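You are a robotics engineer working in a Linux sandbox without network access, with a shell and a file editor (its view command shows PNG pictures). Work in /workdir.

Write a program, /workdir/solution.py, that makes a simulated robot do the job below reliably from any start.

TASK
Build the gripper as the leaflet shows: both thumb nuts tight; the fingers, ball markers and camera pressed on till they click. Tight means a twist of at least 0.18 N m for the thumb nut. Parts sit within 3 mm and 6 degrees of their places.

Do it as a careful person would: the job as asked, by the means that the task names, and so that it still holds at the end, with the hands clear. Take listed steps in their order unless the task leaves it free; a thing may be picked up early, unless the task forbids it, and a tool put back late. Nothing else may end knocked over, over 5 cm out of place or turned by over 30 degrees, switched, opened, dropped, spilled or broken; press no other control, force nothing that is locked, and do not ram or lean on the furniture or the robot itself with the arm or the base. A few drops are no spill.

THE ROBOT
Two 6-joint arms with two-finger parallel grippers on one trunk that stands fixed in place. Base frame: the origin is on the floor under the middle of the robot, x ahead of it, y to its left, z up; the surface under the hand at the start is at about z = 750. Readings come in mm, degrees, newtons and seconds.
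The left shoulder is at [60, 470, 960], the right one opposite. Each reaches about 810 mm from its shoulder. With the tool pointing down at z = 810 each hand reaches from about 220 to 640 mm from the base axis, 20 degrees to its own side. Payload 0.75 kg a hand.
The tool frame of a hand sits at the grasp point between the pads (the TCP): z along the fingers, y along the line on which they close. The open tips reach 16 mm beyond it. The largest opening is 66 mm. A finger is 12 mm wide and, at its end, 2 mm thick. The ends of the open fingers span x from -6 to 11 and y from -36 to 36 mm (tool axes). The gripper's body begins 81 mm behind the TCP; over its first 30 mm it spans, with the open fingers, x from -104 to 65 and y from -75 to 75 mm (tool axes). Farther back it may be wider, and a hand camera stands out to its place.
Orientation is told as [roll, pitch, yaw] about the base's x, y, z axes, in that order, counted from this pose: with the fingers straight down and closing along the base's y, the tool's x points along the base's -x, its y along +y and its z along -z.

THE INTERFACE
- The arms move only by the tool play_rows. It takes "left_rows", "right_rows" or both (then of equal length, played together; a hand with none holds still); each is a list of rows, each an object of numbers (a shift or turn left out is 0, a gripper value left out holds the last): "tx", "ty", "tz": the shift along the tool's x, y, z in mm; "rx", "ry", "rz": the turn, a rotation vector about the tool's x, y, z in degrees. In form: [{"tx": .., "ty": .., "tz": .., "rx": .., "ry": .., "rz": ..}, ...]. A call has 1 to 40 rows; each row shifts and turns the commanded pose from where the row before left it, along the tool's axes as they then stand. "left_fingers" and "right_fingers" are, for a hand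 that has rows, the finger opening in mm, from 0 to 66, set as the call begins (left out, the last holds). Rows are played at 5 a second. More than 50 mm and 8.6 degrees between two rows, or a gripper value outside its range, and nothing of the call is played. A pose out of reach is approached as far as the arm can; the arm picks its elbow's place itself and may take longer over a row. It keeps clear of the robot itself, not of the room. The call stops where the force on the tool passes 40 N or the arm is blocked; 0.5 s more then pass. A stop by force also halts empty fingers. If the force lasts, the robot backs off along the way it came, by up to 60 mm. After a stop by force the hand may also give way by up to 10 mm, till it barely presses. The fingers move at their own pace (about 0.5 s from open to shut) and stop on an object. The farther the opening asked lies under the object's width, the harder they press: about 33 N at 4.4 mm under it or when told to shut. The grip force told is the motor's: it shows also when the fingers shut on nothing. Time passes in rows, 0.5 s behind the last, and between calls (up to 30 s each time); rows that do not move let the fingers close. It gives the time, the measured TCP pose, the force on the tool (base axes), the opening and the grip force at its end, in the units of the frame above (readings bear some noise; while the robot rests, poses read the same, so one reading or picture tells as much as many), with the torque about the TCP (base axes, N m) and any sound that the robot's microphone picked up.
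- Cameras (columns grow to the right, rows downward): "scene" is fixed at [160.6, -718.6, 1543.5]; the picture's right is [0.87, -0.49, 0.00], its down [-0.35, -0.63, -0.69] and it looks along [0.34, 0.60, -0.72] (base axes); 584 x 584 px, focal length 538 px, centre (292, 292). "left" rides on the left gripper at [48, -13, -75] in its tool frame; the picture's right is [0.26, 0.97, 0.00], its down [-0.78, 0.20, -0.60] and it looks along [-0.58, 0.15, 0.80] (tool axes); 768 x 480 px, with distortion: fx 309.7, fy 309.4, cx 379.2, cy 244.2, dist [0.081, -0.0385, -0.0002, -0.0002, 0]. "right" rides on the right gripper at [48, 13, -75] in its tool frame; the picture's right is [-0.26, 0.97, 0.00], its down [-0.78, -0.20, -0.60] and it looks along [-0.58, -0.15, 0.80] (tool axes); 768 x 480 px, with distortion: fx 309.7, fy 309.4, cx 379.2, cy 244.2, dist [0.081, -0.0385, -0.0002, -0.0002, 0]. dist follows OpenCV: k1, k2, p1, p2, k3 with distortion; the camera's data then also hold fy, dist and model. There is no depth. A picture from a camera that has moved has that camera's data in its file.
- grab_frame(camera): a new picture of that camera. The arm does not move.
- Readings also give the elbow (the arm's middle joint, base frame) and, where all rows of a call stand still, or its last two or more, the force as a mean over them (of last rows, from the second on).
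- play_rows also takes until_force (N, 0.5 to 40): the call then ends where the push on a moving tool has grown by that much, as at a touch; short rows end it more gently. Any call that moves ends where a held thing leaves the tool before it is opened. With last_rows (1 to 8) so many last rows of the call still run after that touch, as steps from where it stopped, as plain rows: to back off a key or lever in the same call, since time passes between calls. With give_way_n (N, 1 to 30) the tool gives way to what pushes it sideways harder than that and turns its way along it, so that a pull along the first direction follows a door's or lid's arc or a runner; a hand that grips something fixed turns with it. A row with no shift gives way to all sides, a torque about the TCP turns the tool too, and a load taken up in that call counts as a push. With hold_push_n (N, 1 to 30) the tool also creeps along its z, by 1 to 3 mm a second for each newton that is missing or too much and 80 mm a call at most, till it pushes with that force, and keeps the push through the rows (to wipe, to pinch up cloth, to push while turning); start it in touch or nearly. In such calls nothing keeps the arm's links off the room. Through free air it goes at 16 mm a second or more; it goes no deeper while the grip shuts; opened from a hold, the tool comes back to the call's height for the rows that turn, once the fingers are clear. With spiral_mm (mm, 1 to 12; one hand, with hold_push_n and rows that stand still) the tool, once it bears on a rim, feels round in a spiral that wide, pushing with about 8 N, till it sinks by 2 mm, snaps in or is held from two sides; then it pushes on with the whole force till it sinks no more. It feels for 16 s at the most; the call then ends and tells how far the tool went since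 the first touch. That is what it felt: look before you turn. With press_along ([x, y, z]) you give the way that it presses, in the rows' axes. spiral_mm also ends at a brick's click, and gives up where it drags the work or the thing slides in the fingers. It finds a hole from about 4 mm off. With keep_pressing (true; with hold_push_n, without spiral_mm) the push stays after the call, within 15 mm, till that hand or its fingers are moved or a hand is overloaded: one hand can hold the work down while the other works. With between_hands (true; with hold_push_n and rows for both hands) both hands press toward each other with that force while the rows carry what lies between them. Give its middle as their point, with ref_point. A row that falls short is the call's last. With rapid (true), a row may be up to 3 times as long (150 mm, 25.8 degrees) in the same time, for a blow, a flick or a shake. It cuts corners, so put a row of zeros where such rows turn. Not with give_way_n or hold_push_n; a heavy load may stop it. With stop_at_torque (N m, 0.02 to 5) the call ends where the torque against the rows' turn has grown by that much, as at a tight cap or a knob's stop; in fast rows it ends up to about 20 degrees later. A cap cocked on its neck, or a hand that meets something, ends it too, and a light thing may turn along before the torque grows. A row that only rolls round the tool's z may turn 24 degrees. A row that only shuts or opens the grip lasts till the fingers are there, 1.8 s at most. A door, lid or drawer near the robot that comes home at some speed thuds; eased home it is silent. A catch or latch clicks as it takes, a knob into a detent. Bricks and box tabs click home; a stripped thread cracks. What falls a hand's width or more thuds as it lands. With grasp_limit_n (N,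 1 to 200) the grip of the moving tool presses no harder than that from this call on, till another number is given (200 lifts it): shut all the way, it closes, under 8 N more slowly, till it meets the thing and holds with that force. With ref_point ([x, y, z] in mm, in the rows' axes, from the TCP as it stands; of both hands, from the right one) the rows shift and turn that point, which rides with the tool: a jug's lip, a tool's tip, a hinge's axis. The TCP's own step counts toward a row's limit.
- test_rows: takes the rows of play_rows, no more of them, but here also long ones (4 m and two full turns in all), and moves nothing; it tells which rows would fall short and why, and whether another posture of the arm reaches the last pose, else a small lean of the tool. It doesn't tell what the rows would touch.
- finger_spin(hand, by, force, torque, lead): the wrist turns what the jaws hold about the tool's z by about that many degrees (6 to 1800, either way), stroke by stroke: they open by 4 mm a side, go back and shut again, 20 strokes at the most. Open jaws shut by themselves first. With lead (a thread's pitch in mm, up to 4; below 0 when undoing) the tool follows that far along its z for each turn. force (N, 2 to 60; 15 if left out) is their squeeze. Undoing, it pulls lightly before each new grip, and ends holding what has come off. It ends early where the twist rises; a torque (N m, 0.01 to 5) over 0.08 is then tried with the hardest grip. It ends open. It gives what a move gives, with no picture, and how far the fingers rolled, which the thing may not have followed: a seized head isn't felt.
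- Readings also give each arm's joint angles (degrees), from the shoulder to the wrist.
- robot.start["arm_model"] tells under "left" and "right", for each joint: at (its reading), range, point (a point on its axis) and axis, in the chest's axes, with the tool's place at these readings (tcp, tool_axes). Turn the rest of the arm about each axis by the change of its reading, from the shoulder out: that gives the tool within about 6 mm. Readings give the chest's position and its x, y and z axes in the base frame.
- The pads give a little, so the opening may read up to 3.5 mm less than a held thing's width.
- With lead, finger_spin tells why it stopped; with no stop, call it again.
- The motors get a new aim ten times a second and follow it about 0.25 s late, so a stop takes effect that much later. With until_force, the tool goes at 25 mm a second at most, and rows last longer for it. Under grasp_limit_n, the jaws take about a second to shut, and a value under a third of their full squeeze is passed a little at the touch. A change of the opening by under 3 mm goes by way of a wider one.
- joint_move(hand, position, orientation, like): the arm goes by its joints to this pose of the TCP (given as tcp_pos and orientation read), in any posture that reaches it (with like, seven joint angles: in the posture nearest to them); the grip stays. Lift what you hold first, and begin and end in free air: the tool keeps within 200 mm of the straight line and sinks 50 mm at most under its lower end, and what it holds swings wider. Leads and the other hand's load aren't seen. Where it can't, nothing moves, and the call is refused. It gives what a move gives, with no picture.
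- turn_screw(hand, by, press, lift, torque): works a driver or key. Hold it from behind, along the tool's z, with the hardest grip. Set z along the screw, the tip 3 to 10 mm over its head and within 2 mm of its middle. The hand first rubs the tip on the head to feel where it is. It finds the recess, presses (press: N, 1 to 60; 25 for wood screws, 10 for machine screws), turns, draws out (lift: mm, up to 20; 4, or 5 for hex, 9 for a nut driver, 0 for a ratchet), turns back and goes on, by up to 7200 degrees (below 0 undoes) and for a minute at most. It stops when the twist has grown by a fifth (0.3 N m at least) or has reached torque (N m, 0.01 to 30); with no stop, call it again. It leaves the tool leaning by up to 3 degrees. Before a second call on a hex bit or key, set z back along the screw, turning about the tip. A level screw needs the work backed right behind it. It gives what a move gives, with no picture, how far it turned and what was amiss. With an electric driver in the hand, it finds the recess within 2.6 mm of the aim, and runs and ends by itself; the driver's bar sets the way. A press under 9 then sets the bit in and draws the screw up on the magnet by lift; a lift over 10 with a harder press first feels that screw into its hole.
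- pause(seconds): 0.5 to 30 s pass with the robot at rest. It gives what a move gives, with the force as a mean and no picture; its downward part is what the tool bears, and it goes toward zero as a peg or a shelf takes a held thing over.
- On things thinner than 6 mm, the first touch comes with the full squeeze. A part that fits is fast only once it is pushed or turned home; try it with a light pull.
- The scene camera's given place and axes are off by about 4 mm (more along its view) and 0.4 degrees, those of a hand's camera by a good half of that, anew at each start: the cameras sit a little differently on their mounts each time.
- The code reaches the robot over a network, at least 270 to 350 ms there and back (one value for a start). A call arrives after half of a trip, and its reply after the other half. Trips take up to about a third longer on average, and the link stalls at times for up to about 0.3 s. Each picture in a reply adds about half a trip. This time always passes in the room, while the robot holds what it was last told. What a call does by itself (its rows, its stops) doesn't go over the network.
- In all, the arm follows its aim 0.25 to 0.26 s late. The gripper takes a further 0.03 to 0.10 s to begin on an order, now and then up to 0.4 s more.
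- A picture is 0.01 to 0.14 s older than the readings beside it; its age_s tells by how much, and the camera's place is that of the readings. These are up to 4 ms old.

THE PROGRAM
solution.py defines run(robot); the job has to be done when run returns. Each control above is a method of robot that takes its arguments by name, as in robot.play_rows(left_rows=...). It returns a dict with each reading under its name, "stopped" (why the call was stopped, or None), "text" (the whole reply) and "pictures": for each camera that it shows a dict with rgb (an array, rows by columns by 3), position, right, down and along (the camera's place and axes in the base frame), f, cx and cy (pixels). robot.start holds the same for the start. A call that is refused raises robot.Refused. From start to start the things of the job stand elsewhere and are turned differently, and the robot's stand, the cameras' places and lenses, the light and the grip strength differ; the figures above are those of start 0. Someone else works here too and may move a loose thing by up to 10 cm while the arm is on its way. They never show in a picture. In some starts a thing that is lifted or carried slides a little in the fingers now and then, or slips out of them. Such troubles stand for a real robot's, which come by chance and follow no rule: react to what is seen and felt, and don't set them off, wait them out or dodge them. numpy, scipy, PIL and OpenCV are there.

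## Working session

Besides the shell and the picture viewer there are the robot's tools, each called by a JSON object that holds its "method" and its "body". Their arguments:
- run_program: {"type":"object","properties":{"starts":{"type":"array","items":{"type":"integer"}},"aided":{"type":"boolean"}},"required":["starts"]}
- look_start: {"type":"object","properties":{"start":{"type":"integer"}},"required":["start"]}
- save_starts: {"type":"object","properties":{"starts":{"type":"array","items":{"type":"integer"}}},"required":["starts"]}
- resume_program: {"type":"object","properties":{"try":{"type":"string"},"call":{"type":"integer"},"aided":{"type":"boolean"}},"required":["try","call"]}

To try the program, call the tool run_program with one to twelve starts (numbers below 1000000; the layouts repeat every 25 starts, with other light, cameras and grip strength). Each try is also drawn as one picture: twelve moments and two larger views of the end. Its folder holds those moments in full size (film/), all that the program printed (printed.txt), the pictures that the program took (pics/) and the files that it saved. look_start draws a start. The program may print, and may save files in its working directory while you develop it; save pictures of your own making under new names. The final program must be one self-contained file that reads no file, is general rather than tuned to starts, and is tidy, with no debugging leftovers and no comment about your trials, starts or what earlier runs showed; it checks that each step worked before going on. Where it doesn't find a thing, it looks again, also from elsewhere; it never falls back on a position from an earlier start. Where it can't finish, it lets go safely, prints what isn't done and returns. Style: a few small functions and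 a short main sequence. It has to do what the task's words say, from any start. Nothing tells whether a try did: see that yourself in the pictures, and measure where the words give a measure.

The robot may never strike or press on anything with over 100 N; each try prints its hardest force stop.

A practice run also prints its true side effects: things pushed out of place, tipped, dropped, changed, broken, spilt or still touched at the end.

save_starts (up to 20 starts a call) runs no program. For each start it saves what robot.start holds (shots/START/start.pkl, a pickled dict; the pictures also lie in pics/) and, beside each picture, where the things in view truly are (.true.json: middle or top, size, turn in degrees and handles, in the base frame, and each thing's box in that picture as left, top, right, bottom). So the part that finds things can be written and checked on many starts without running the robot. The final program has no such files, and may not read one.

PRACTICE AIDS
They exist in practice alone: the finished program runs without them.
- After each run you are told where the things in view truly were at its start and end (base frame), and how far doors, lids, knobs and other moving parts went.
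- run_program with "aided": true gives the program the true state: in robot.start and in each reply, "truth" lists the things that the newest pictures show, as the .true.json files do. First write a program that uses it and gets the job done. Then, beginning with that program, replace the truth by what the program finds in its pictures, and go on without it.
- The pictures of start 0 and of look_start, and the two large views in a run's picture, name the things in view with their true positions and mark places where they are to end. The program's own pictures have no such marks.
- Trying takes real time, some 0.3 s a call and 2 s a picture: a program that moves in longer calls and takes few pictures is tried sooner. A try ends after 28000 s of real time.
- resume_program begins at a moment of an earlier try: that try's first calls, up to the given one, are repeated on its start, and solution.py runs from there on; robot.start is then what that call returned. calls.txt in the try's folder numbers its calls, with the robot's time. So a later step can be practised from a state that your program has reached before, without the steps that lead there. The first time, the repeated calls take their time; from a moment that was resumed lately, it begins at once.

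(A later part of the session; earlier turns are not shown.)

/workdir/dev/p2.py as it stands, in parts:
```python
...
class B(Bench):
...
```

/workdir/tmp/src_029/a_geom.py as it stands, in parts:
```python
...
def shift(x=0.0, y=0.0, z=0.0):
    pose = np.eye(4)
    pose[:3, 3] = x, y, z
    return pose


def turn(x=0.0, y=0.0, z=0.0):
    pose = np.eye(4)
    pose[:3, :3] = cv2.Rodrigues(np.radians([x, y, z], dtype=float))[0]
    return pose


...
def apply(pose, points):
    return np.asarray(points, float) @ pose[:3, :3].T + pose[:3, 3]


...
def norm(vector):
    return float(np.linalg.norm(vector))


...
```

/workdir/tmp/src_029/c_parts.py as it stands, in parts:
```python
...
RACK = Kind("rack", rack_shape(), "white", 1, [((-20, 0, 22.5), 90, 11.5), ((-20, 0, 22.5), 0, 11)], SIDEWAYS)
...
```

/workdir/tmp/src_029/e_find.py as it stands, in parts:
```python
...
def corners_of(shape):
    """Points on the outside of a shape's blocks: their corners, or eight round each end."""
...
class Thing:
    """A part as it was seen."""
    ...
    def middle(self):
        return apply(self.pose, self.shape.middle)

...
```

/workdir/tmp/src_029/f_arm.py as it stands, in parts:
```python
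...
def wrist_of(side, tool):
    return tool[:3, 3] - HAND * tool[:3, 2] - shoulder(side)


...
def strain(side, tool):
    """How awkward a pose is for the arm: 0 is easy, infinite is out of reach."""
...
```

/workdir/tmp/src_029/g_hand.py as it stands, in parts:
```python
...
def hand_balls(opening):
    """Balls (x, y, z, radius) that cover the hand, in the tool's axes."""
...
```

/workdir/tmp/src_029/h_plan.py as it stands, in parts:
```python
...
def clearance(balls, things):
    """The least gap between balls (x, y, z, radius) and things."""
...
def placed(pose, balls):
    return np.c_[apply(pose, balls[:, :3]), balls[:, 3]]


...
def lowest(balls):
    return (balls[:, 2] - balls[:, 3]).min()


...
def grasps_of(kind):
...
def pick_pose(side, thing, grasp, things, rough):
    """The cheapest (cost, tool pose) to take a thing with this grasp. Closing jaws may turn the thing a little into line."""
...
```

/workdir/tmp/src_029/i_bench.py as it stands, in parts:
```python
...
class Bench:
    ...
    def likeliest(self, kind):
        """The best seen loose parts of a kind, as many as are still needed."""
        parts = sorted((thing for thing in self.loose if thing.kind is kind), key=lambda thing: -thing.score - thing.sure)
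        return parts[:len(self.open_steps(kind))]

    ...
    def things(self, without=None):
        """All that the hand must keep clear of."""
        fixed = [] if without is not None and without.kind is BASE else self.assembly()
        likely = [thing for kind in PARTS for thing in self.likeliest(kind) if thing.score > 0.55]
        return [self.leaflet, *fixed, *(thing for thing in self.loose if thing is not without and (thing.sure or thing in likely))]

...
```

```bash
cd /workdir && cat > tmp/r3.py <<'E'
exec(open('/workdir/dev/p2.py').read().split('for r in sys.argv')[0])
b=B('runs/026_start202/state_after4.pkl');th=b.likeliest(RACK)[0]
flat=shift(*th.middle[:2],756)@turn(z=-75)@turn(x=-90)@shift(*-RACK.shape.middle)
for name,pose in [('202',th.pose),('flat',flat),('flat+8',shift(8,8,0)@flat)]:
    t=Thing(RACK,pose,.8);things=b.things(th);R=[]
    for g in grasps_of(RACK):
        if g.opening>25 or abs(g.pitch)<80:continue
        tool=pose@g.tool
        if tool[2,2]<-0.2 and abs(tool[2,1])<.5:
            balls = hand_balls(g.opening) + np.outer(16 - hand_balls(g.opening)[:, 2], (0, 0, 0, 0.05))
            heights = apply(pose, corners_of(RACK.shape))[:, 2]
            R.append((g.pitch,round(g.cost,1),'strain %.1f'%strain('right',tool),'span %d'%norm(wrist_of('right',tool)),'floor %.1f'%(lowest(placed(tool,balls))-heights.min()),'things %.0f'%min(clearance(placed(tool @ shift(z=-back), balls), things) for back in (0, 20, 45)),'self %.1f'%clearance(placed(tool, hand_balls(g.opening)), [t]),'pick %.1f'%pick_pose('right',t,g,things,True)[0]))
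    print(name);[print('  ',*r) for r in R if r[0]<0]
E
timeout 100 python tmp/r3.py
```

```text
202
   -120 11.2 strain 0.1 span 552 floor 1.5 things 24 self -0.3 pick inf
   -120 12.1 strain 0.1 span 551 floor 3.1 things 24 self -0.8 pick inf
   -110 7.5 strain 1.0 span 584 floor 0.0 things 29 self 0.8 pick 10.3
   -110 9.8 strain 0.9 span 583 floor 2.3 things 30 self 0.4 pick 6.0
   -110 7.5 strain 0.8 span 582 floor 4.1 things 31 self 1.5 pick 2.4
   -100 5.1 strain inf span 617 floor 0.8 things 10 self 1.9 pick inf
   -100 5.6 strain inf span 617 floor 3.2 things 11 self 2.2 pick inf
   -100 6.1 strain inf span 616 floor 5.1 things 12 self 2.7 pick inf
   -90 4.3 strain inf span 653 floor 1.8 things -14 self 3.0 pick inf
   -90 5.3 strain inf span 652 floor 4.3 things -13 self 3.7 pick inf
   -90 6.1 strain inf span 652 floor 6.3 things -12 self 4.0 pick inf
   -80 4.3 strain inf span 689 floor 2.1 things -24 self 4.3 pick inf
   -80 5.3 strain inf span 689 floor 4.6 things -24 self 4.4 pick inf
   -80 6.1 strain inf span 689 floor 6.6 things -24 self 4.4 pick inf
flat
   -120 11.2 strain 0.1 span 567 floor -0.5 things 34 self -0.3 pick inf
   -120 12.1 strain 0.1 span 566 floor 1.2 things 34 self -0.8 pick inf
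   -110 7.5 strain inf span 601 floor -2.0 things 27 self 0.8 pick inf
   -110 9.8 strain inf span 601 floor 0.4 things 29 self 0.4 pick inf
   -110 7.5 strain inf span 600 floor 2.3 things 30 self 1.5 pick 25.0
   -100 5.1 strain inf span 637 floor -1.0 things 3 self 1.9 pick inf
   -100 5.6 strain inf span 636 floor 1.4 things 4 self 2.2 pick inf
   -100 6.1 strain inf span 636 floor 3.4 things 5 self 2.7 pick inf
   -90 4.3 strain inf span 673 floor 0.1 things -10 self 3.0 pick inf
   -90 5.3 strain inf span 673 floor 2.6 things -10 self 3.7 pick inf
   -90 6.1 strain inf span 673 floor 4.6 things -10 self 4.0 pick inf
   -80 4.3 strain inf span 709 floor -0.9 things -18 self 4.3 pick inf
   -80 5.3 strain inf span 710 floor 1.5 things -18 self 4.4 pick inf
   -80 6.1 strain inf span 710 floor 3.5 things -18 self 4.4 pick inf
flat+8
   -120 11.2 strain 0.5 span 578 floor -0.5 things 24 self -0.3 pick inf
   -120 12.1 strain 0.5 span 577 floor 1.2 things 25 self -0.8 pick inf
   -110 7.5 strain inf span 612 floor -2.0 things 17 self 0.8 pick inf
   -110 9.8 strain inf span 611 floor 0.4 things 18 self 0.4 pick inf
   -110 7.5 strain inf span 610 floor 2.3 things 20 self 1.5 pick inf
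   -100 5.1 strain inf span 647 floor -1.0 things -7 self 1.9 pick inf
   -100 5.6 strain inf span 647 floor 1.4 things -6 self 2.2 pick inf
   -100 6.1 strain inf span 646 floor 3.4 things -6 self 2.7 pick inf
   -90 4.3 strain inf span 683 floor 0.1 things -18 self 3.0 pick inf
   -90 5.3 strain inf span 683 floor 2.6 things -18 self 3.8 pick inf
   -90 6.1 strain inf span 683 floor 4.6 things -18 self 4.0 pick inf
   -80 4.3 strain inf span 719 floor -0.9 things -26 self 4.3 pick inf
   -80 5.3 strain inf span 720 floor 1.5 things -26 self 4.4 pick inf
   -80 6.1 strain inf span 720 floor 3.5 things -26 self 4.4 pick inf
```

View /workdir/tmp/a.png

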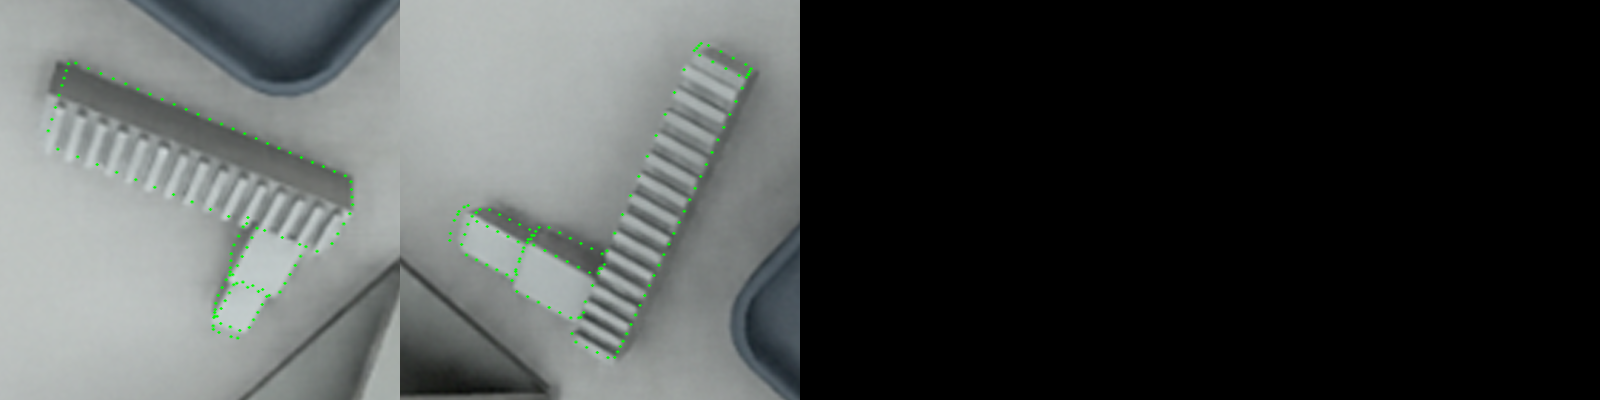

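```bash
cd /workdir && cat src/k_build.py
```

```text
# ---------------------------------------------------------------- building

PITCH, THREAD = 1.0, 5.9  # mm that a nut sinks in one turn, and in all before it can get tight
STROKE = 142.0            # degrees that the wrist rolls either way
FIRM, TIGHT = 0.1, 0.25   # N m
DROOP = shift(y=-6) @ turn(x=4.5) @ shift(y=6)  # how a rack tips in its slot under a finger's weight


def dipped(step, aside, height, share=1.0):
    """A pose of the part in its seat's axes: its first corner this far inside and above its place, with this share of its lean."""
    if step.lean is None:
        return shift(z=height)
    corner = step.kind.shape.low
    return shift(*corner + (aside, aside, height)) @ turn(*np.multiply(step.lean, share)) @ shift(*-corner)


def line_up(bench, arm, step, place):
    """Bring the held part over its place, just clear of it. Gives the seat's pose."""
    go(bench, arm, bench.gauge.base @ place @ dipped(step, 2, step.rise + 16) @ inv(arm.load.pose))
    for k in range(4):
        seat = base_in(bench, arm, check_load(arm)) @ place
        goal, points = seat @ dipped(step, 2, step.rise + 4) @ inv(arm.load.pose), apply(arm.load.pose, key_points(step.kind))
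        log("  line", round(miss(arm, goal, points), 2), twist(inv(goal) @ arm.pose))  #LOG
        if k == 3 or k and miss(arm, goal, points) < 0.6 + 0.4 * k and gap_between(arm.pose, goal)[0] < 3:
            return seat
        creep(arm, goal, (0, 0, -1), points, 0.8, 2)


def sight_seat(bench, arm, place, seat):
    """Measure the held part and the base anew. Gives the seat's pose, or `seat` if the base is not seen."""
    shot = take_shot(arm)
    measure_load(arm, shot, others=hiding(bench.assembly(), [seat[:3, 3]]))
    base = measure_base(bench, arm, shot)
    return seat if base is None else base @ place


def height_over(arm, seat):
    """How far the higher end of the held part is above its seat."""
    return apply(inv(seat) @ arm.pose @ arm.load.pose, key_points(arm.load.kind))[:, 2].max()


def bear(arm, seat, force, radius=0.0):
    """Press the held part toward its seat with about this force, circling out to this radius, and ease off again."""
    off = twist(inv(seat) @ arm.pose @ arm.load.pose)
    level = shift(z=off[2]) @ turn(*off[3:5] * arm.load.kind.long * bool(radius))
    radii = [radius * min(1, k / 14) for k in range(22 if radius else 5)] + [0]
    circle = [shift(*apply(turn(z=50 * k), (out, 0, 0))) @ turn(z=0.7 * out * math.sin(1.4 * k)) for k, out in enumerate(radii)]
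    extra = np.outer(np.minimum(1, np.arange(1, len(circle) + 1) / 4), give(arm.side, arm.q, seat[:3, 3], np.array([0, 0, -force])))
    arm.follow([joints_for(arm.side, seat @ pose @ level @ inv(arm.load.pose)) for pose in circle], extra=extra)
    log("  bear", force, radius, twist(inv(seat) @ arm.pose @ arm.load.pose), arm.reply[arm.side + "_force"], arm.clicked)  #LOG
    if force > 5:
        arm.play([arm.command - extra[-1] * share for share in (0.5, 0.9)] if not arm.astray else [arm.command])


def lean_in(arm, step, seat):
    """Start the held part into its pocket: one corner first, then against the walls, then upright."""
    stops = [(2, step.depth - 5, 1), (-2.5, step.depth - 6, 1), (-2.5, step.depth - 7, 0), (0, 1, 0)]
    poses = [arm.pose] + [seat @ dipped(step, *stop) @ inv(arm.load.pose) for stop in stops]
    arm.follow([q for a, b in zip(poses, poses[1:]) for q in arm.line(b, 1.3, a, 2)])
    log("  entered", twist(inv(seat) @ arm.pose @ arm.load.pose), arm.reply[arm.side + "_force"], arm.clicked)  #LOG


def thread_play(arm, seat):
    """How far beside its post the held nut may seem and yet be on it; the lower it has sunk, the farther."""
    return np.clip(8.5 - height_over(arm, seat), 0.6, 1.6)


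def peck(arm, step, seat):
    """Start the held part onto its pegs with light dips, each aimed against the miss of the one before."""
    aim, threaded = seat, step.finish == "screw"
    for _ in range(3):
        top, bottom = (aim @ shift(z=step.depth + height) @ inv(arm.load.pose) for height in (4, -3 if threaded else -6))
        arm.follow(arm.line(top, 2.2) + arm.line(bottom, 1.8, top) + [joints_for(arm.side, bottom)])
        off = twist(inv(seat) @ arm.pose @ arm.load.pose)
        log("  peck", off, arm.reply[arm.side + "_force"], arm.clicked)  #LOG
        if height_over(arm, seat) < step.depth - 3 or threaded and norm(off[:2]) < thread_play(arm, seat):
            return
        aim = aim @ shift(*-0.5 * off[:2]) @ turn(z=-0.5 * off[5])


def enter(bench, arm, step, place):
    """Start the held part into its place. Gives the seat's pose, and whether the part has begun to go in."""
    seat = line_up(bench, arm, step, place)
    (lean_in if step.lean else peck)(arm, step, seat)
    for radius in (0,) if step.host else (2.5, 4, 0):  # circling would drag a sliding host along
        seat = sight_seat(bench, arm, place, seat)
        log("  at", twist(inv(seat) @ arm.pose @ arm.load.pose))  #LOG
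        begun = arm.clicked or started(step, seat, arm.pose @ arm.load.pose, thread_play(arm, seat) if step.finish == "screw" else 4)
        if begun or not radius:
            return seat, begun
        bear(arm, seat, 2.5, radius)


def push_home(bench, arm, step, place, seat):
    """Slide the held part on as far as it goes, and press it where it catches or has to click. True once it is home."""
    height, overhang = np.inf, max(0, step.rim - apply(inv(arm.load.pose), (1.5, 0, 16))[2])  # it drops the rest of the way
    for force, radius in ((5, 0), (5, 2.5), (9, 0), (14, 0), (0, 0)) if step.finish else ((4, 0), (4, 2.5), (4, 3.5), (0, 0)):
        if not arm.clicked and height_over(arm, seat) < height - 2.5:
            arm.slide(seat @ shift(z=overhang - 1) @ inv(arm.load.pose), 2.5)
            log("  lowered", twist(inv(seat) @ arm.pose @ arm.load.pose), arm.reply[arm.side + "_force"], arm.clicked)  #LOG
        if not arm.clicked:
            seat = sight_seat(bench, arm, place, seat)
        height = height_over(arm, seat)
        log("  height", round(height, 1))  #LOG
        if step.finish and not force and abs(height) < 1.5:  # pressed hard and fully down: the click went unheard
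            arm.clicked = True
        if arm.clicked or not step.finish and -4 < height < min(overhang + (1.7 if force else 4.5), 9):
            return True
        if height < -4:
            break
        if force and (force < 6 or height < 7):
            bear(arm, seat, force, radius)
    return False


def wrist_angle(side, q):
    """The wrist's roll, counted the way that tightens a nut."""
    return -SIDES[side] * q[5]


def roll(arm, aim, angle, fingers=None, **options):
    """Set the fingers, then roll the wrist to this angle while the other joints keep the commands `aim`. False if it was stopped."""
    start, end = arm.command[5], -SIDES[arm.side] * angle
    angles = [start] * 2 * (fingers is not None) + list(np.linspace(start, end, int(abs(end - start) / 23) + 2))
    return arm.play([np.r_[aim[:5], last] for last in angles], fingers, **options)


def catch_thread(bench, arm, step, place, seat, play):
    """Give the held nut half a turn, and turn it back unless it stays on its post. Gives the seat's pose, and whether it does."""
    aim = arm.command
    start = wrist_angle(arm.side, aim)
    roll(arm, aim, min(STROKE, start + 180), stop_at_torque=0.3)
    seen = sight_seat(bench, arm, place, seat)
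    log("  catch", seen is not seat, twist(inv(seen) @ arm.pose @ arm.load.pose))  #LOG
    caught = seen is seat or started(step, seen, arm.pose @ arm.load.pose, play)
    if not caught:
        roll(arm, aim, start - 30)
    return seen, caught


def wind_back(arm, aim, seat):
    """Let go of the nut, roll back and see that the jaws stand round it. Gives the commands that keep them there."""
    roll(arm, aim, -STROKE, 44)
    goal = seat @ shift(z=22) @ DOWN
    goal = goal @ turn(z=twist(inv(goal) @ arm.pose)[5])
    off = twist(inv(goal) @ arm.pose)
    log("  back", off)  #LOG
    if norm(off[:2]) > 1.6 or abs(off[2]) > 2:
        creep(arm, goal, (0, 0, -1), np.zeros((1, 3)), 1)
    return arm.command


def tighten(arm, aim, drag):
    """Turn on in steps, bearing down so that the base stays put, and read the twist less the wrist's drag.

    True once the nut is tight, False if it or the base slips first, and None at the end of the stroke.
    """
    aim, twists, firm = aim + give(arm.side, arm.q, arm.pose[:3, 3], np.array([0, 0, -5])), [0], True
    while (angle := wrist_angle(arm.side, arm.command)) < STROKE + 15 * firm:
        roll(arm, aim, angle + (4 if firm else 16))
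        twists.append(arm.reply[arm.side + "_ft_torque"][2] - drag)
        firm = twists[-1] > FIRM
        log("  tighten", round(angle), round(twists[-1], 2), round(drag, 2), arm.gap, arm.pose[:3, 3])  #LOG
        if arm.gap < 20 or sum(value > FIRM for value in twists) > 12:
            return False
        if min(twists[-2:]) >= TIGHT or sum(twists[-5:]) >= 4.3 * TIGHT:
            return True


def screw_down(arm, seat, thread):
    """Turn the held nut down its post: briskly for so many mm of thread, then feeling for the twist. True once it is tight."""
    aim, brisk, drags, arm.load = arm.command, 360 * thread / PITCH, [0.12, 0.12], None
    for _ in range(12):
        start = wrist_angle(arm.side, arm.command)
        free = roll(arm, aim, min(STROKE, start + max(brisk, 5)), 0, stop_at_torque=0.3)
        log("  stroke", free, round(brisk), (inv(seat) @ arm.pose)[:3, 3], arm.gap, arm.reply[arm.side + "_ft_torque"])  #LOG
        if free and start + brisk > STROKE and arm.gap > 20:
            drags.append(np.clip(arm.reply[arm.side + "_ft_torque"][2], 0.05, 0.25))
        elif (tight := tighten(arm, aim, np.mean(drags))) is not None:
            return tight
        brisk -= wrist_angle(arm.side, arm.command) - start
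        aim = wind_back(arm, aim, seat)
    return False


def sight_host(bench, arm, step):
    """Measure where the sliding part that is to carry a step's part stands in its slot."""
    host, peg = step.host, apply(step.place, (0, 0, 4))
    for swing in (0, 60, -60):
        shot = look(bench, arm, apply(bench.seat_of(step), (0, 0, 8)), 170, 0.65, swing)
        base = shot and measure_base(bench, arm, shot)
        if base is not None:
            seat = base @ host.place
            others = [(shape, base @ place) for shape, place in bench.members() if place is not bench.built[host]] + held(arm)
            pose, match, _ = best_fit(shot, [(host.kind.shape, np.eye(4))], belief(seat, 12, 0.7, 0.4, 1.2, 0.3, 0.7), others,
                                      spans=(3, 2), starts=[seat @ shift(x) for x in range(-14, 15, 2)])
            shown = (outline(shot, host.kind.shape, pose, others)[0][:, 2] > peg[2]).sum()
            log("  host", round(match, 2), shown, apply(inv(seat) @ pose, peg) - peg, truth_of(host, host.place))  #LOG
            keep(shot, "host", [(host.kind.shape, pose)])  #LOG
            if match > 0.4 and shown > 10:
                bench.built[host] = host.place @ shift(*(apply(inv(seat) @ pose, peg) - peg)[:2])
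                return


def insert(bench, arm, step, place):
    """Bring the held part home in its place. False if it is on its thread but not tight."""
    for attempt in range(3 if step.kind.long else 5):
        if step.host and attempt:
            sight_host(bench, arm, step)
            place = bench.place_of(step)
        seat, arm.clicked = bench.gauge.base @ place, False
        resumed = started(step, seat, arm.pose @ arm.load.pose, 6)
        seat, begun = (seat, True) if resumed else enter(bench, arm, step, place)
        if begun and step.finish == "screw" and not resumed:
            seat, begun = catch_thread(bench, arm, step, place, seat, 2.2 + 0.5 * attempt)
        if begun and step.finish == "screw":
            return screw_down(arm, seat, height_over(arm, seat) - 2.5 if resumed else THREAD - PITCH / 2)
        if begun and push_home(bench, arm, step, place, seat):
            return True
        arm.slide(shift(z=step.rise + 14 - (arm.pose @ arm.load.pose - seat)[2, 3]) @ arm.pose, 5)
    raise Trouble("it does not go in")


def fit_in_place(bench, arm, shot, step, place):
    """How well a shot shows a step's part at about this place, and its pose in the axes of that place."""
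    base = base_in(bench, arm, shot)
    others = [(shape, base @ other) for shape, other in bench.members() if other is not place]
    pose, match, _ = best_fit(shot, [(step.kind.shape, np.eye(4))], belief(base @ place, 1.5, 1.5, 1.5, 1.5, 1.5, 2), others, 6)
    log("  seat", step.kind.name, round(match, 2), twist(inv(base @ place) @ pose), truth_of(step, place))  #LOG
    keep(shot, "seat", [(step.kind.shape, pose)])  #LOG
    return match * min(1, 0.35 + 0.8 * colour_match(shot, step.kind.shape, pose, others)), inv(base @ place) @ pose


def check_seat(bench, arm, step, place):
    """Look, from several sides if need be, whether a part sits in its place; count it as built only if it does."""
    bench.built[step] = place
    arm.set_fingers(66)
    for swing in (None, 40, -40):
        with contextlib.suppress(Trouble):
            if bench.base_lost and not step.kind.long:
                find_base(bench)
            shot = take_shot(arm) if swing is None else look(bench, arm, apply(bench.gauge.base @ place, step.kind.shape.middle), 190, 0.6, swing)
            match, pose = fit_in_place(bench, arm, shot, step, place) if shot else (0, None)
            if match > 0.42 and max(np.divide(Thing(step.kind, pose).off(np.eye(4)), (2.8, 5))) < 1:
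                return
    del bench.built[step]
    bench.base_lost = False  # the search for the part looks at the base anyway
    raise Trouble("it does not sit in its place")


def plan_aside(bench, thing, sides):
    """A plan to stand a part on a free spot of the table, in easy reach of one of these arms."""
    return plan_carry(thing, free_spots(bench, thing, sides), bench.things(thing), 60, 150, rough=True)


def plans_for(bench, thing, steps, movable):
    """Plans for a part as (cost, plan, step): straight to its place, or (with no step) to where it is easier to take."""
    things, plans = bench.things(thing), []
    seats = [(0, bench.seat_of(step) @ same) for step in steps for same in alike(thing.kind)]
    direct = plan_carry(thing, seats, things, 12, 0 if steps[0].finish == "screw" else 60)
    if direct:
        plans.append((direct.cost, direct, min(steps, key=lambda step: norm((bench.seat_of(step) - direct.goal)[:3, 3]))))
    if movable and (not direct or direct.cost > 9):
        straight = [grasp for grasp in grasps_of(thing.kind) if grasp.pitch == 0]
        sides = [side for side in SIDES if any(put_pose(side, grasp, seats, things, 12)[0] < 6 for grasp in straight)]
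        aside = plan_aside(bench, thing, sides or SIDES)
        plans += [(aside.cost + 7 + 4 * bench.moves, aside, None)] if aside else []
    thing.sure = thing.sure and bool(plans)
    return plans


def choose(bench, kind):
    """The best plan for a part of this kind, and its step; no step if the plan only moves it, or a part that is in its way."""
    parts, steps, movable = locate(bench, kind), bench.open_steps(kind), True
    for thing, step in itertools.product(parts, steps):
        if started(step, bench.seat_of(step), thing.pose):
            parts, steps, movable = [thing], [step], step.finish != "screw"
    plans = [plan for thing in parts for plan in plans_for(bench, thing, steps, movable)]
    log("plans", [(round(c, 1), d and STEPS.index(d), p.side, p.grasp.pitch, p.grasp.width, p.grasp.opening, p.thing.middle.round().tolist(), p.thing.upright) for c, p, d in plans])  #LOG
    if plans:
        return min(plans, key=lambda item: item[0])[1:]
    for other in sorted(bench.loose, key=lambda other: norm(other.middle - parts[0].middle)):
        if other.sure and norm(other.middle - parts[0].middle) < 130 and (plan := plan_aside(bench, other, SIDES)):
            return plan, None
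    raise Trouble("there is no way to take it")


def take(bench, plan, step):
    """Take the part for a step, and leave it where it is if it has begun to go in. Gives its place on the base."""
    arm, seat = bench.arms[plan.side], bench.seat_of(step)
    way_round = inv(seat) @ plan.goal
    if started(step, seat, plan.thing.pose):
        grip(bench, plan)
        way_round = min(alike(step.kind), key=lambda same: gap_between(seat @ same, arm.pose @ arm.load.pose)[1])
        return bench.place_of(step) @ way_round
    if step.host:
        sight_host(bench, arm, step)
    elif step.kind.long:  # measure the base from where the part will hide it
        go(bench, arm, shift(z=step.rise + 16) @ plan.goal @ plan.grasp.tool, plan.grasp.opening)
        base_in(bench, arm, take_shot(arm))
    pick(bench, plan)
    if step.finish == "screw":  # begin with the wrist wound back
        way_round = min(alike(NUT), key=lambda same: abs(wrist_angle(arm.side, joints_for(arm.side, seat @ same @ inv(arm.load.pose))) + 90))
    return bench.place_of(step) @ way_round


def build(bench, kind):
    """Bring a part of this kind to its place, or nearer to it. True once it sits there."""
    plan, step = choose(bench, kind)
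    arm = bench.arms[plan.side]
    if step is None:
        pick(bench, plan)
        put_down(bench, arm, plan.goal)
        bench.moves += 1
        return False
    place = take(bench, plan, step)
    home = insert(bench, arm, step, place)
    retreat(arm, plan.grasp.release)
    bench.lost_at = apply(bench.gauge.base, place[:3, 3])
    if not home:
        bench.loose.append(Thing(kind, base_in(bench, arm, take_shot(arm)) @ place @ shift(z=3), 0.7))
        raise Trouble("it does not get tight")
    if step.finish != "click":
        check_seat(bench, arm, step, place)
    elif not arm.clicked:
        raise Trouble("it came off again")
    elif step.host:
        bench.built[step.host] = bench.built[step.host] @ DROOP
        place = bench.place_of(step)
    bench.built[step], bench.lost_at, bench.moves = place, None, 0
    return True
```

```bash
cd /workdir && cat src/h_plan.py && cat tmp/r3.py && cat dev/ed.py
```

```text
# ---------------------------------------------------------------- planning


def clearance(balls, things):
    """The least gap between balls (x, y, z, radius) and things."""
    least = 40.0
    for thing in things:
        shape, local = thing.shape, apply(inv(thing.pose), balls[:, :3])
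        near = (np.abs(local - shape.middle) - (shape.high - shape.middle)).max(1) - balls[:, 3] < least
        if near.any():
            least = min(least, (shape.distances(local[near]) - balls[near, 3]).min())
    return least


def placed(pose, balls):
    return np.c_[apply(pose, balls[:, :3]), balls[:, 3]]


def balls_of(thing):
    edges = thing.shape.edges[::len(thing.shape.edges) // 80 + 1]
    return placed(thing.pose, np.r_[edges[:, [0, 1, 2, 12]], np.pad(corners_of(thing.shape), ((0, 0), (0, 1)))])


def arm_balls(arm):
    return hand_balls(66) if arm.load is None else np.r_[hand_balls(round(arm.gap)), balls_of(arm.load)]


def lowest(balls):
    return (balls[:, 2] - balls[:, 3]).min()


def tilt_of(tool):
    return acos(-tool[2, 2])


def cheapest(options, more):
    """The least (cost, option), where `more` gives each option's further cost, which is slow to reckon."""
    best = np.inf, None
    for cost, option in sorted(options, key=lambda item: item[0]):
        if cost >= best[0]:
            break
        best = min(best, (cost + more(option), option), key=lambda item: item[0])
    return best


class Grasp:
    """A way to hold a part: `tool` is the tool's pose in the part's axes."""

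    def __init__(self, point, way, width, pitch, back, slack, cost):
        self.tool = shift(*point) @ turn(z=way - 90) @ DOWN @ turn(y=pitch) @ shift(*-PAD) @ shift(z=-back)
        self.width, self.pitch, self.cost = width, pitch, cost + 0.4 * back + (20 - slack) / 4
        self.opening, self.release = min(66, width + slack), min(66, width + 8)


@functools.cache
def grasps_of(kind):
    grasps = []
    for (rank, (point, way, width)), half, pitch, back, slack in itertools.product(
            enumerate(kind.grips), (0, 180) if kind.turns == 1 else (0,), range(-150, 151, 10), (0, 2.5, 5, 7), (20, 9)):
        grasp = Grasp(point, way + half, width, pitch, back, slack, 0.5 * rank)
        touch = min(14.7, 9 + back) if kind is COVER else 14.7  # the tips may reach past the thin cover
        tips = apply(grasp.tool, [(1.5, side * (width / 2 - 1.5), touch) for side in (-1, 1)])
        end_on = kind is MARKER and 0 < pitch < 40  # the camera would see nothing but the white ball
        if kind.shape.inside(tips).all() and not end_on:
            shut, ajar = (clearance(placed(grasp.tool, hand_balls(width + more)), [Thing(kind, np.eye(4))]) for more in (0, 6))
            grasp.cost += crowding(max(0, ajar), 3)
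            grasps += [grasp] * bool(shut > -1)
    return grasps


def room_cost(side, tool, opening, things, floor):
    """The cost of the things and the table that crowd the hand at this pose and on its way there."""
    balls = hand_balls(opening) + np.outer(16 - hand_balls(opening)[:, 2], (0, 0, 0, 0.05))
    cost = crowding(lowest(placed(tool, balls)) - floor, 2.5) + strain(side, tool @ shift(z=-APPROACH)) / 3
    if cost == np.inf:
        return cost
    return cost + crowding(min(clearance(placed(tool @ shift(z=-back), balls), things) for back in (0, 20, 45)), 9)


def pick_pose(side, thing, grasp, things, rough):
    """The cheapest (cost, tool pose) to take a thing with this grasp. Closing jaws may turn the thing a little into line."""
    kind, options = thing.kind, []
    slants = [(0, 0)] if not kind.turns and thing.upright else itertools.product(kind.yields[0], kind.yields[1] + (-18, 18, -25, 25) * rough)
    for (yaw, roll), same in itertools.product(slants, alike(kind)):
        tool = thing.pose @ same @ grasp.tool
        if tool[2, 2] < -0.2:
            pad, across = apply(tool, PAD), np.cross(tool[:3, 1], (0, 0, 1))
            tool = shift(*pad) @ turn(z=yaw) @ turn(*roll * across) @ shift(*-pad) @ tool
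            cost = (yaw / 10) ** 2 + (roll / 5) ** 2 + (tilt_of(tool) / 35) ** 2 + (tool[2, 1] / 0.25) ** 2
            options.append((cost + strain(side, tool) + 8 * sum(max(np.divide(gap_between(tool, old), (12, 20))) < 1 for old in thing.missed), tool))
    heights = apply(thing.pose, corners_of(thing.shape))[:, 2]
    floor = min(heights.min(), TABLE + 4) - 4 * (np.ptp(heights) < 10)  # for a flat thing the tips may bear on the table
    return cheapest(options, lambda tool: room_cost(side, tool, grasp.opening, things, floor)
                    + crowding(clearance(placed(tool, hand_balls(grasp.opening)), [thing]), 2.5))


def put_pose(side, grasp, poses, things, lean):
    """The cheapest (cost, pose) of these (cost, pose) for a held part. `lean` is the hand's tilt that costs one."""
    options = [(cost + strain(side, pose @ grasp.tool) + (grasp.pitch / lean) ** 2, pose) for cost, pose in poses]
    return cheapest(options, lambda pose: room_cost(side, pose @ grasp.tool, grasp.release, things, TABLE))


class Carry:
    """A plan to take a thing and to put it down at `goal`."""

    def __init__(self, side, thing, grasp):
        self.side, self.thing, self.grasp = side, thing, grasp
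        self.cost, self.tool, self.goal = np.inf, None, None


def plan_carry(thing, goals, things, lean, most, through=(), rough=False):
    """The cheapest way for either arm to bring a thing to one of the goals, a list of (cost, pose).

    The hand is pitched by `most` degrees at the most. If it is `rough`, the thing may end askew in the jaws.
    """
    def rest_of(plan):
        cost, plan.tool = pick_pose(plan.side, thing, plan.grasp, things, rough)
        if cost < np.inf:
            more, plan.goal = put_pose(plan.side, plan.grasp, goals, things, lean)
            cost += more - (plan.grasp.pitch / lean) ** 2 + max((strain(plan.side, pose @ plan.grasp.tool) for pose in through), default=0)
        return cost

    sides = [side for side in SIDES if norm(thing.middle - shoulder(side)) < 830]
    cost, plan = cheapest([(grasp.cost + (grasp.pitch / lean) ** 2, Carry(side, thing, grasp))
                           for side in sides for grasp in grasps_of(thing.kind) if abs(grasp.pitch) <= most], rest_of)
    if plan:
        plan.cost = cost
    return plan


def base_costs(places, points):
    """For places of the base (x, y, yaw), the cost of coming near these points or the table's edge."""
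    x, y, yaw = np.moveaxis(places.astype(np.float32)[..., None], -2, 0)
    cos, sin, right, ahead = np.cos(np.radians(yaw)), np.sin(np.radians(yaw)), points[:, 0] - x, points[:, 1] - y
    gap = np.maximum(np.abs(cos * right + sin * ahead) - BASE.shape.high[0], np.abs(cos * ahead - sin * right) - BASE.shape.high[1]).min(-1)
    near_edge = (x - np.abs(cos) * BASE.shape.high[0] - np.abs(sin) * BASE.shape.high[1])[..., 0]
    return ((30 - gap).clip(0) / 8) ** 2 + ((222 - near_edge).clip(0) / 12) ** 2


def work_cost(places):
    """How hard it is for both arms to work on the base at these places (x, y, yaw): too far off, or a marker too near the trunk."""
    along = np.stack([np.cos(np.radians(places[..., 2])), np.sin(np.radians(places[..., 2]))], -1)
    spans = [np.linalg.norm(places[..., :2] + k * along - shoulder(side)[:2], axis=-1) for side, k in (("left", 0), ("right", 75), ("right", -75))]
    nearest = places[..., 0] - 50 * np.abs(along[..., 0]) - 47 * along[..., 1]
    return sum(((span - 545).clip(0) / 12) ** 2 for span in spans) + ((242 - nearest).clip(0) / 9) ** 2


def plan_slide(base, things, seed):
    """Poses along which the base can slide between the parts to a good place for the work; none if it is in one."""
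    points = np.concatenate([distant(balls_of(thing)[:, :2], 12) for thing in things if norm(thing.middle[:2] - (400, 20)) < 450]).astype(np.float32)
    random, start = np.random.default_rng(seed), np.r_[base[:2, 3], heading(base[:3, 0])]
    if work_cost(start) < 6:
        return []
    best, spread = np.linspace(start, (290, -30, start[2] + wrap(70 - start[2], 180)), 4), np.array([[0, 0, 0], [70, 70, 45], [70, 70, 45], [15, 20, 20]])
    for scale in (1, 1, 0.7, 0.5, 0.3, 0.15):
        stops = best + scale * spread * random.normal(size=(500, 4, 3)) * random.random((500, 1, 1))
        places = np.concatenate([np.linspace(stops[:, k], stops[:, k + 1], 9) for k in range(3)])
        crowd = base_costs(places, points)
        length = np.linalg.norm(np.diff(stops, axis=1), axis=2).sum(1)
        best = stops[np.argmin(crowd.max(0) + crowd.mean(0) + crowd[-1] + work_cost(stops[:, 3]) + length / 100)]
    log("slide", best.ravel(), base_costs(np.concatenate([np.linspace(best[k], best[k + 1], 4) for k in range(3)]), points))  #LOG
    places = [np.linspace(a, b, int(max(norm((b - a)[:2]) / 9, abs(b - a)[2] / 3)) + 2)[1:] for a, b in zip(best, best[1:])]
    return [shift(x, y, base[2, 3]) @ turn(z=yaw) for x, y, yaw in np.concatenate(places)]


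def raised(side, tool, height):
    """The pose that much higher, drawn in where the arm would not reach it."""
    tool = shift(z=max(0, height)) @ tool
    wrist = wrist_of(side, tool)
    spare = math.sqrt(max(0, REACH ** 2 - wrist[2] ** 2)) / norm(wrist[:2])
    return shift(*wrist[:2] * min(0, spare - 1)) @ tool if height > 0 else tool


def within_limits(path):
    """Joint angles made continuous from the first on, and held within the joints' ranges."""
    return list(np.unwrap(path, period=360, axis=0).clip(LIMITS[0] - 2, LIMITS[1] + 2))


def route(arm, goal, things):
    """Joint angles that lead up, over the things and down to the goal."""
    balls, start, routes = arm_balls(arm), arm.pose, []
    near = norm((goal - start)[:2, 3]) < 70 and gap_between(start, goal)[1] < 30
    for height in (0,) * near + (95, 130, 165, 210):
        up, over = (raised(arm.side, tool, TABLE + height - lowest(placed(tool, balls))) for tool in (start, goal))
        rise = within_limits([arm.q] + arm.line(up, 25))[1:]
        *descent, last = within_limits([joints_for(arm.side, goal)] + arm.line(over, 16, goal))
        count = int(max(gap_between(up, over)[0] / 28, np.abs(last - rise[-1]).max() / 5.5)) + 2
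        middle = [rise[-1] + (last - rise[-1]) * (1 - math.cos(math.pi * (k + 1) / count)) / 2 for k in range(count)]
        swept = [placed(tool_at(arm.side, q), balls) for q in middle]
        gap = min(min(clearance(points, things), lowest(points) - TABLE - height + 40) for points in swept)
        routes.append((gap, rise + middle + descent[::-1]))
        if gap > (22 if height else 4):
            break
    return max(routes, key=lambda item: item[0])[1]
exec(open('/workdir/dev/p2.py').read().split('for r in sys.argv')[0])
b=B('runs/026_start202/state_after4.pkl');th=b.likeliest(RACK)[0]
flat=shift(*th.middle[:2],756)@turn(z=-75)@turn(x=-90)@shift(*-RACK.shape.middle)
for name,pose in [('202',th.pose),('flat',flat),('flat+8',shift(8,8,0)@flat)]:
    t=Thing(RACK,pose,.8);things=b.things(th);R=[]
    for g in grasps_of(RACK):
        if g.opening>25 or abs(g.pitch)<80:continue
        tool=pose@g.tool
        if tool[2,2]<-0.2 and abs(tool[2,1])<.5:
            balls = hand_balls(g.opening) + np.outer(16 - hand_balls(g.opening)[:, 2], (0, 0, 0, 0.05))
            heights = apply(pose, corners_of(RACK.shape))[:, 2]
            R.append((g.pitch,round(g.cost,1),'strain %.1f'%strain('right',tool),'span %d'%norm(wrist_of('right',tool)),'floor %.1f'%(lowest(placed(tool,balls))-heights.min()),'things %.0f'%min(clearance(placed(tool @ shift(z=-back), balls), things) for back in (0, 20, 45)),'self %.1f'%clearance(placed(tool, hand_balls(g.opening)), [t]),'pick %.1f'%pick_pose('right',t,g,things,True)[0]))
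    print(name);[print('  ',*r) for r in R if r[0]<0]
def sub(f,a,b):
    f='/workdir/src/'+f.removesuffix('.py')+'.py' if '/' not in f else f
    s=open(f).read();assert s.count(a)==1,(f,s.count(a),a);open(f,'w').write(s.replace(a,b))
def fn(f,name,new):
    """replace a top-level def/class by new text"""
    import re
    f='/workdir/src/'+f.removesuffix('.py')+'.py';s=open(f).read();m=re.search(r'^(@[^\n]*\n)?(def|class) '+name+r'\b.*?(?=^\S|\Z)',s,re.S|re.M) if 0 else None
    L=s.splitlines(True);i=[k for k,l in enumerate(L) if re.match(r'(def|class) '+name+r'\b',l)];assert len(i)==1,(name,i);i=i[0];j=i+1
    while j<len(L) and (not L[j].strip() or L[j][0] in ' )'):j+=1
    if L[i-1].startswith('@'):i-=1
    new=new.strip('\n');open(f,'w').write(''.join(L[:i])+(new+'\n'+('\n\n' if j<len(L) else '') if new else '')+''.join(L[j:]))
```

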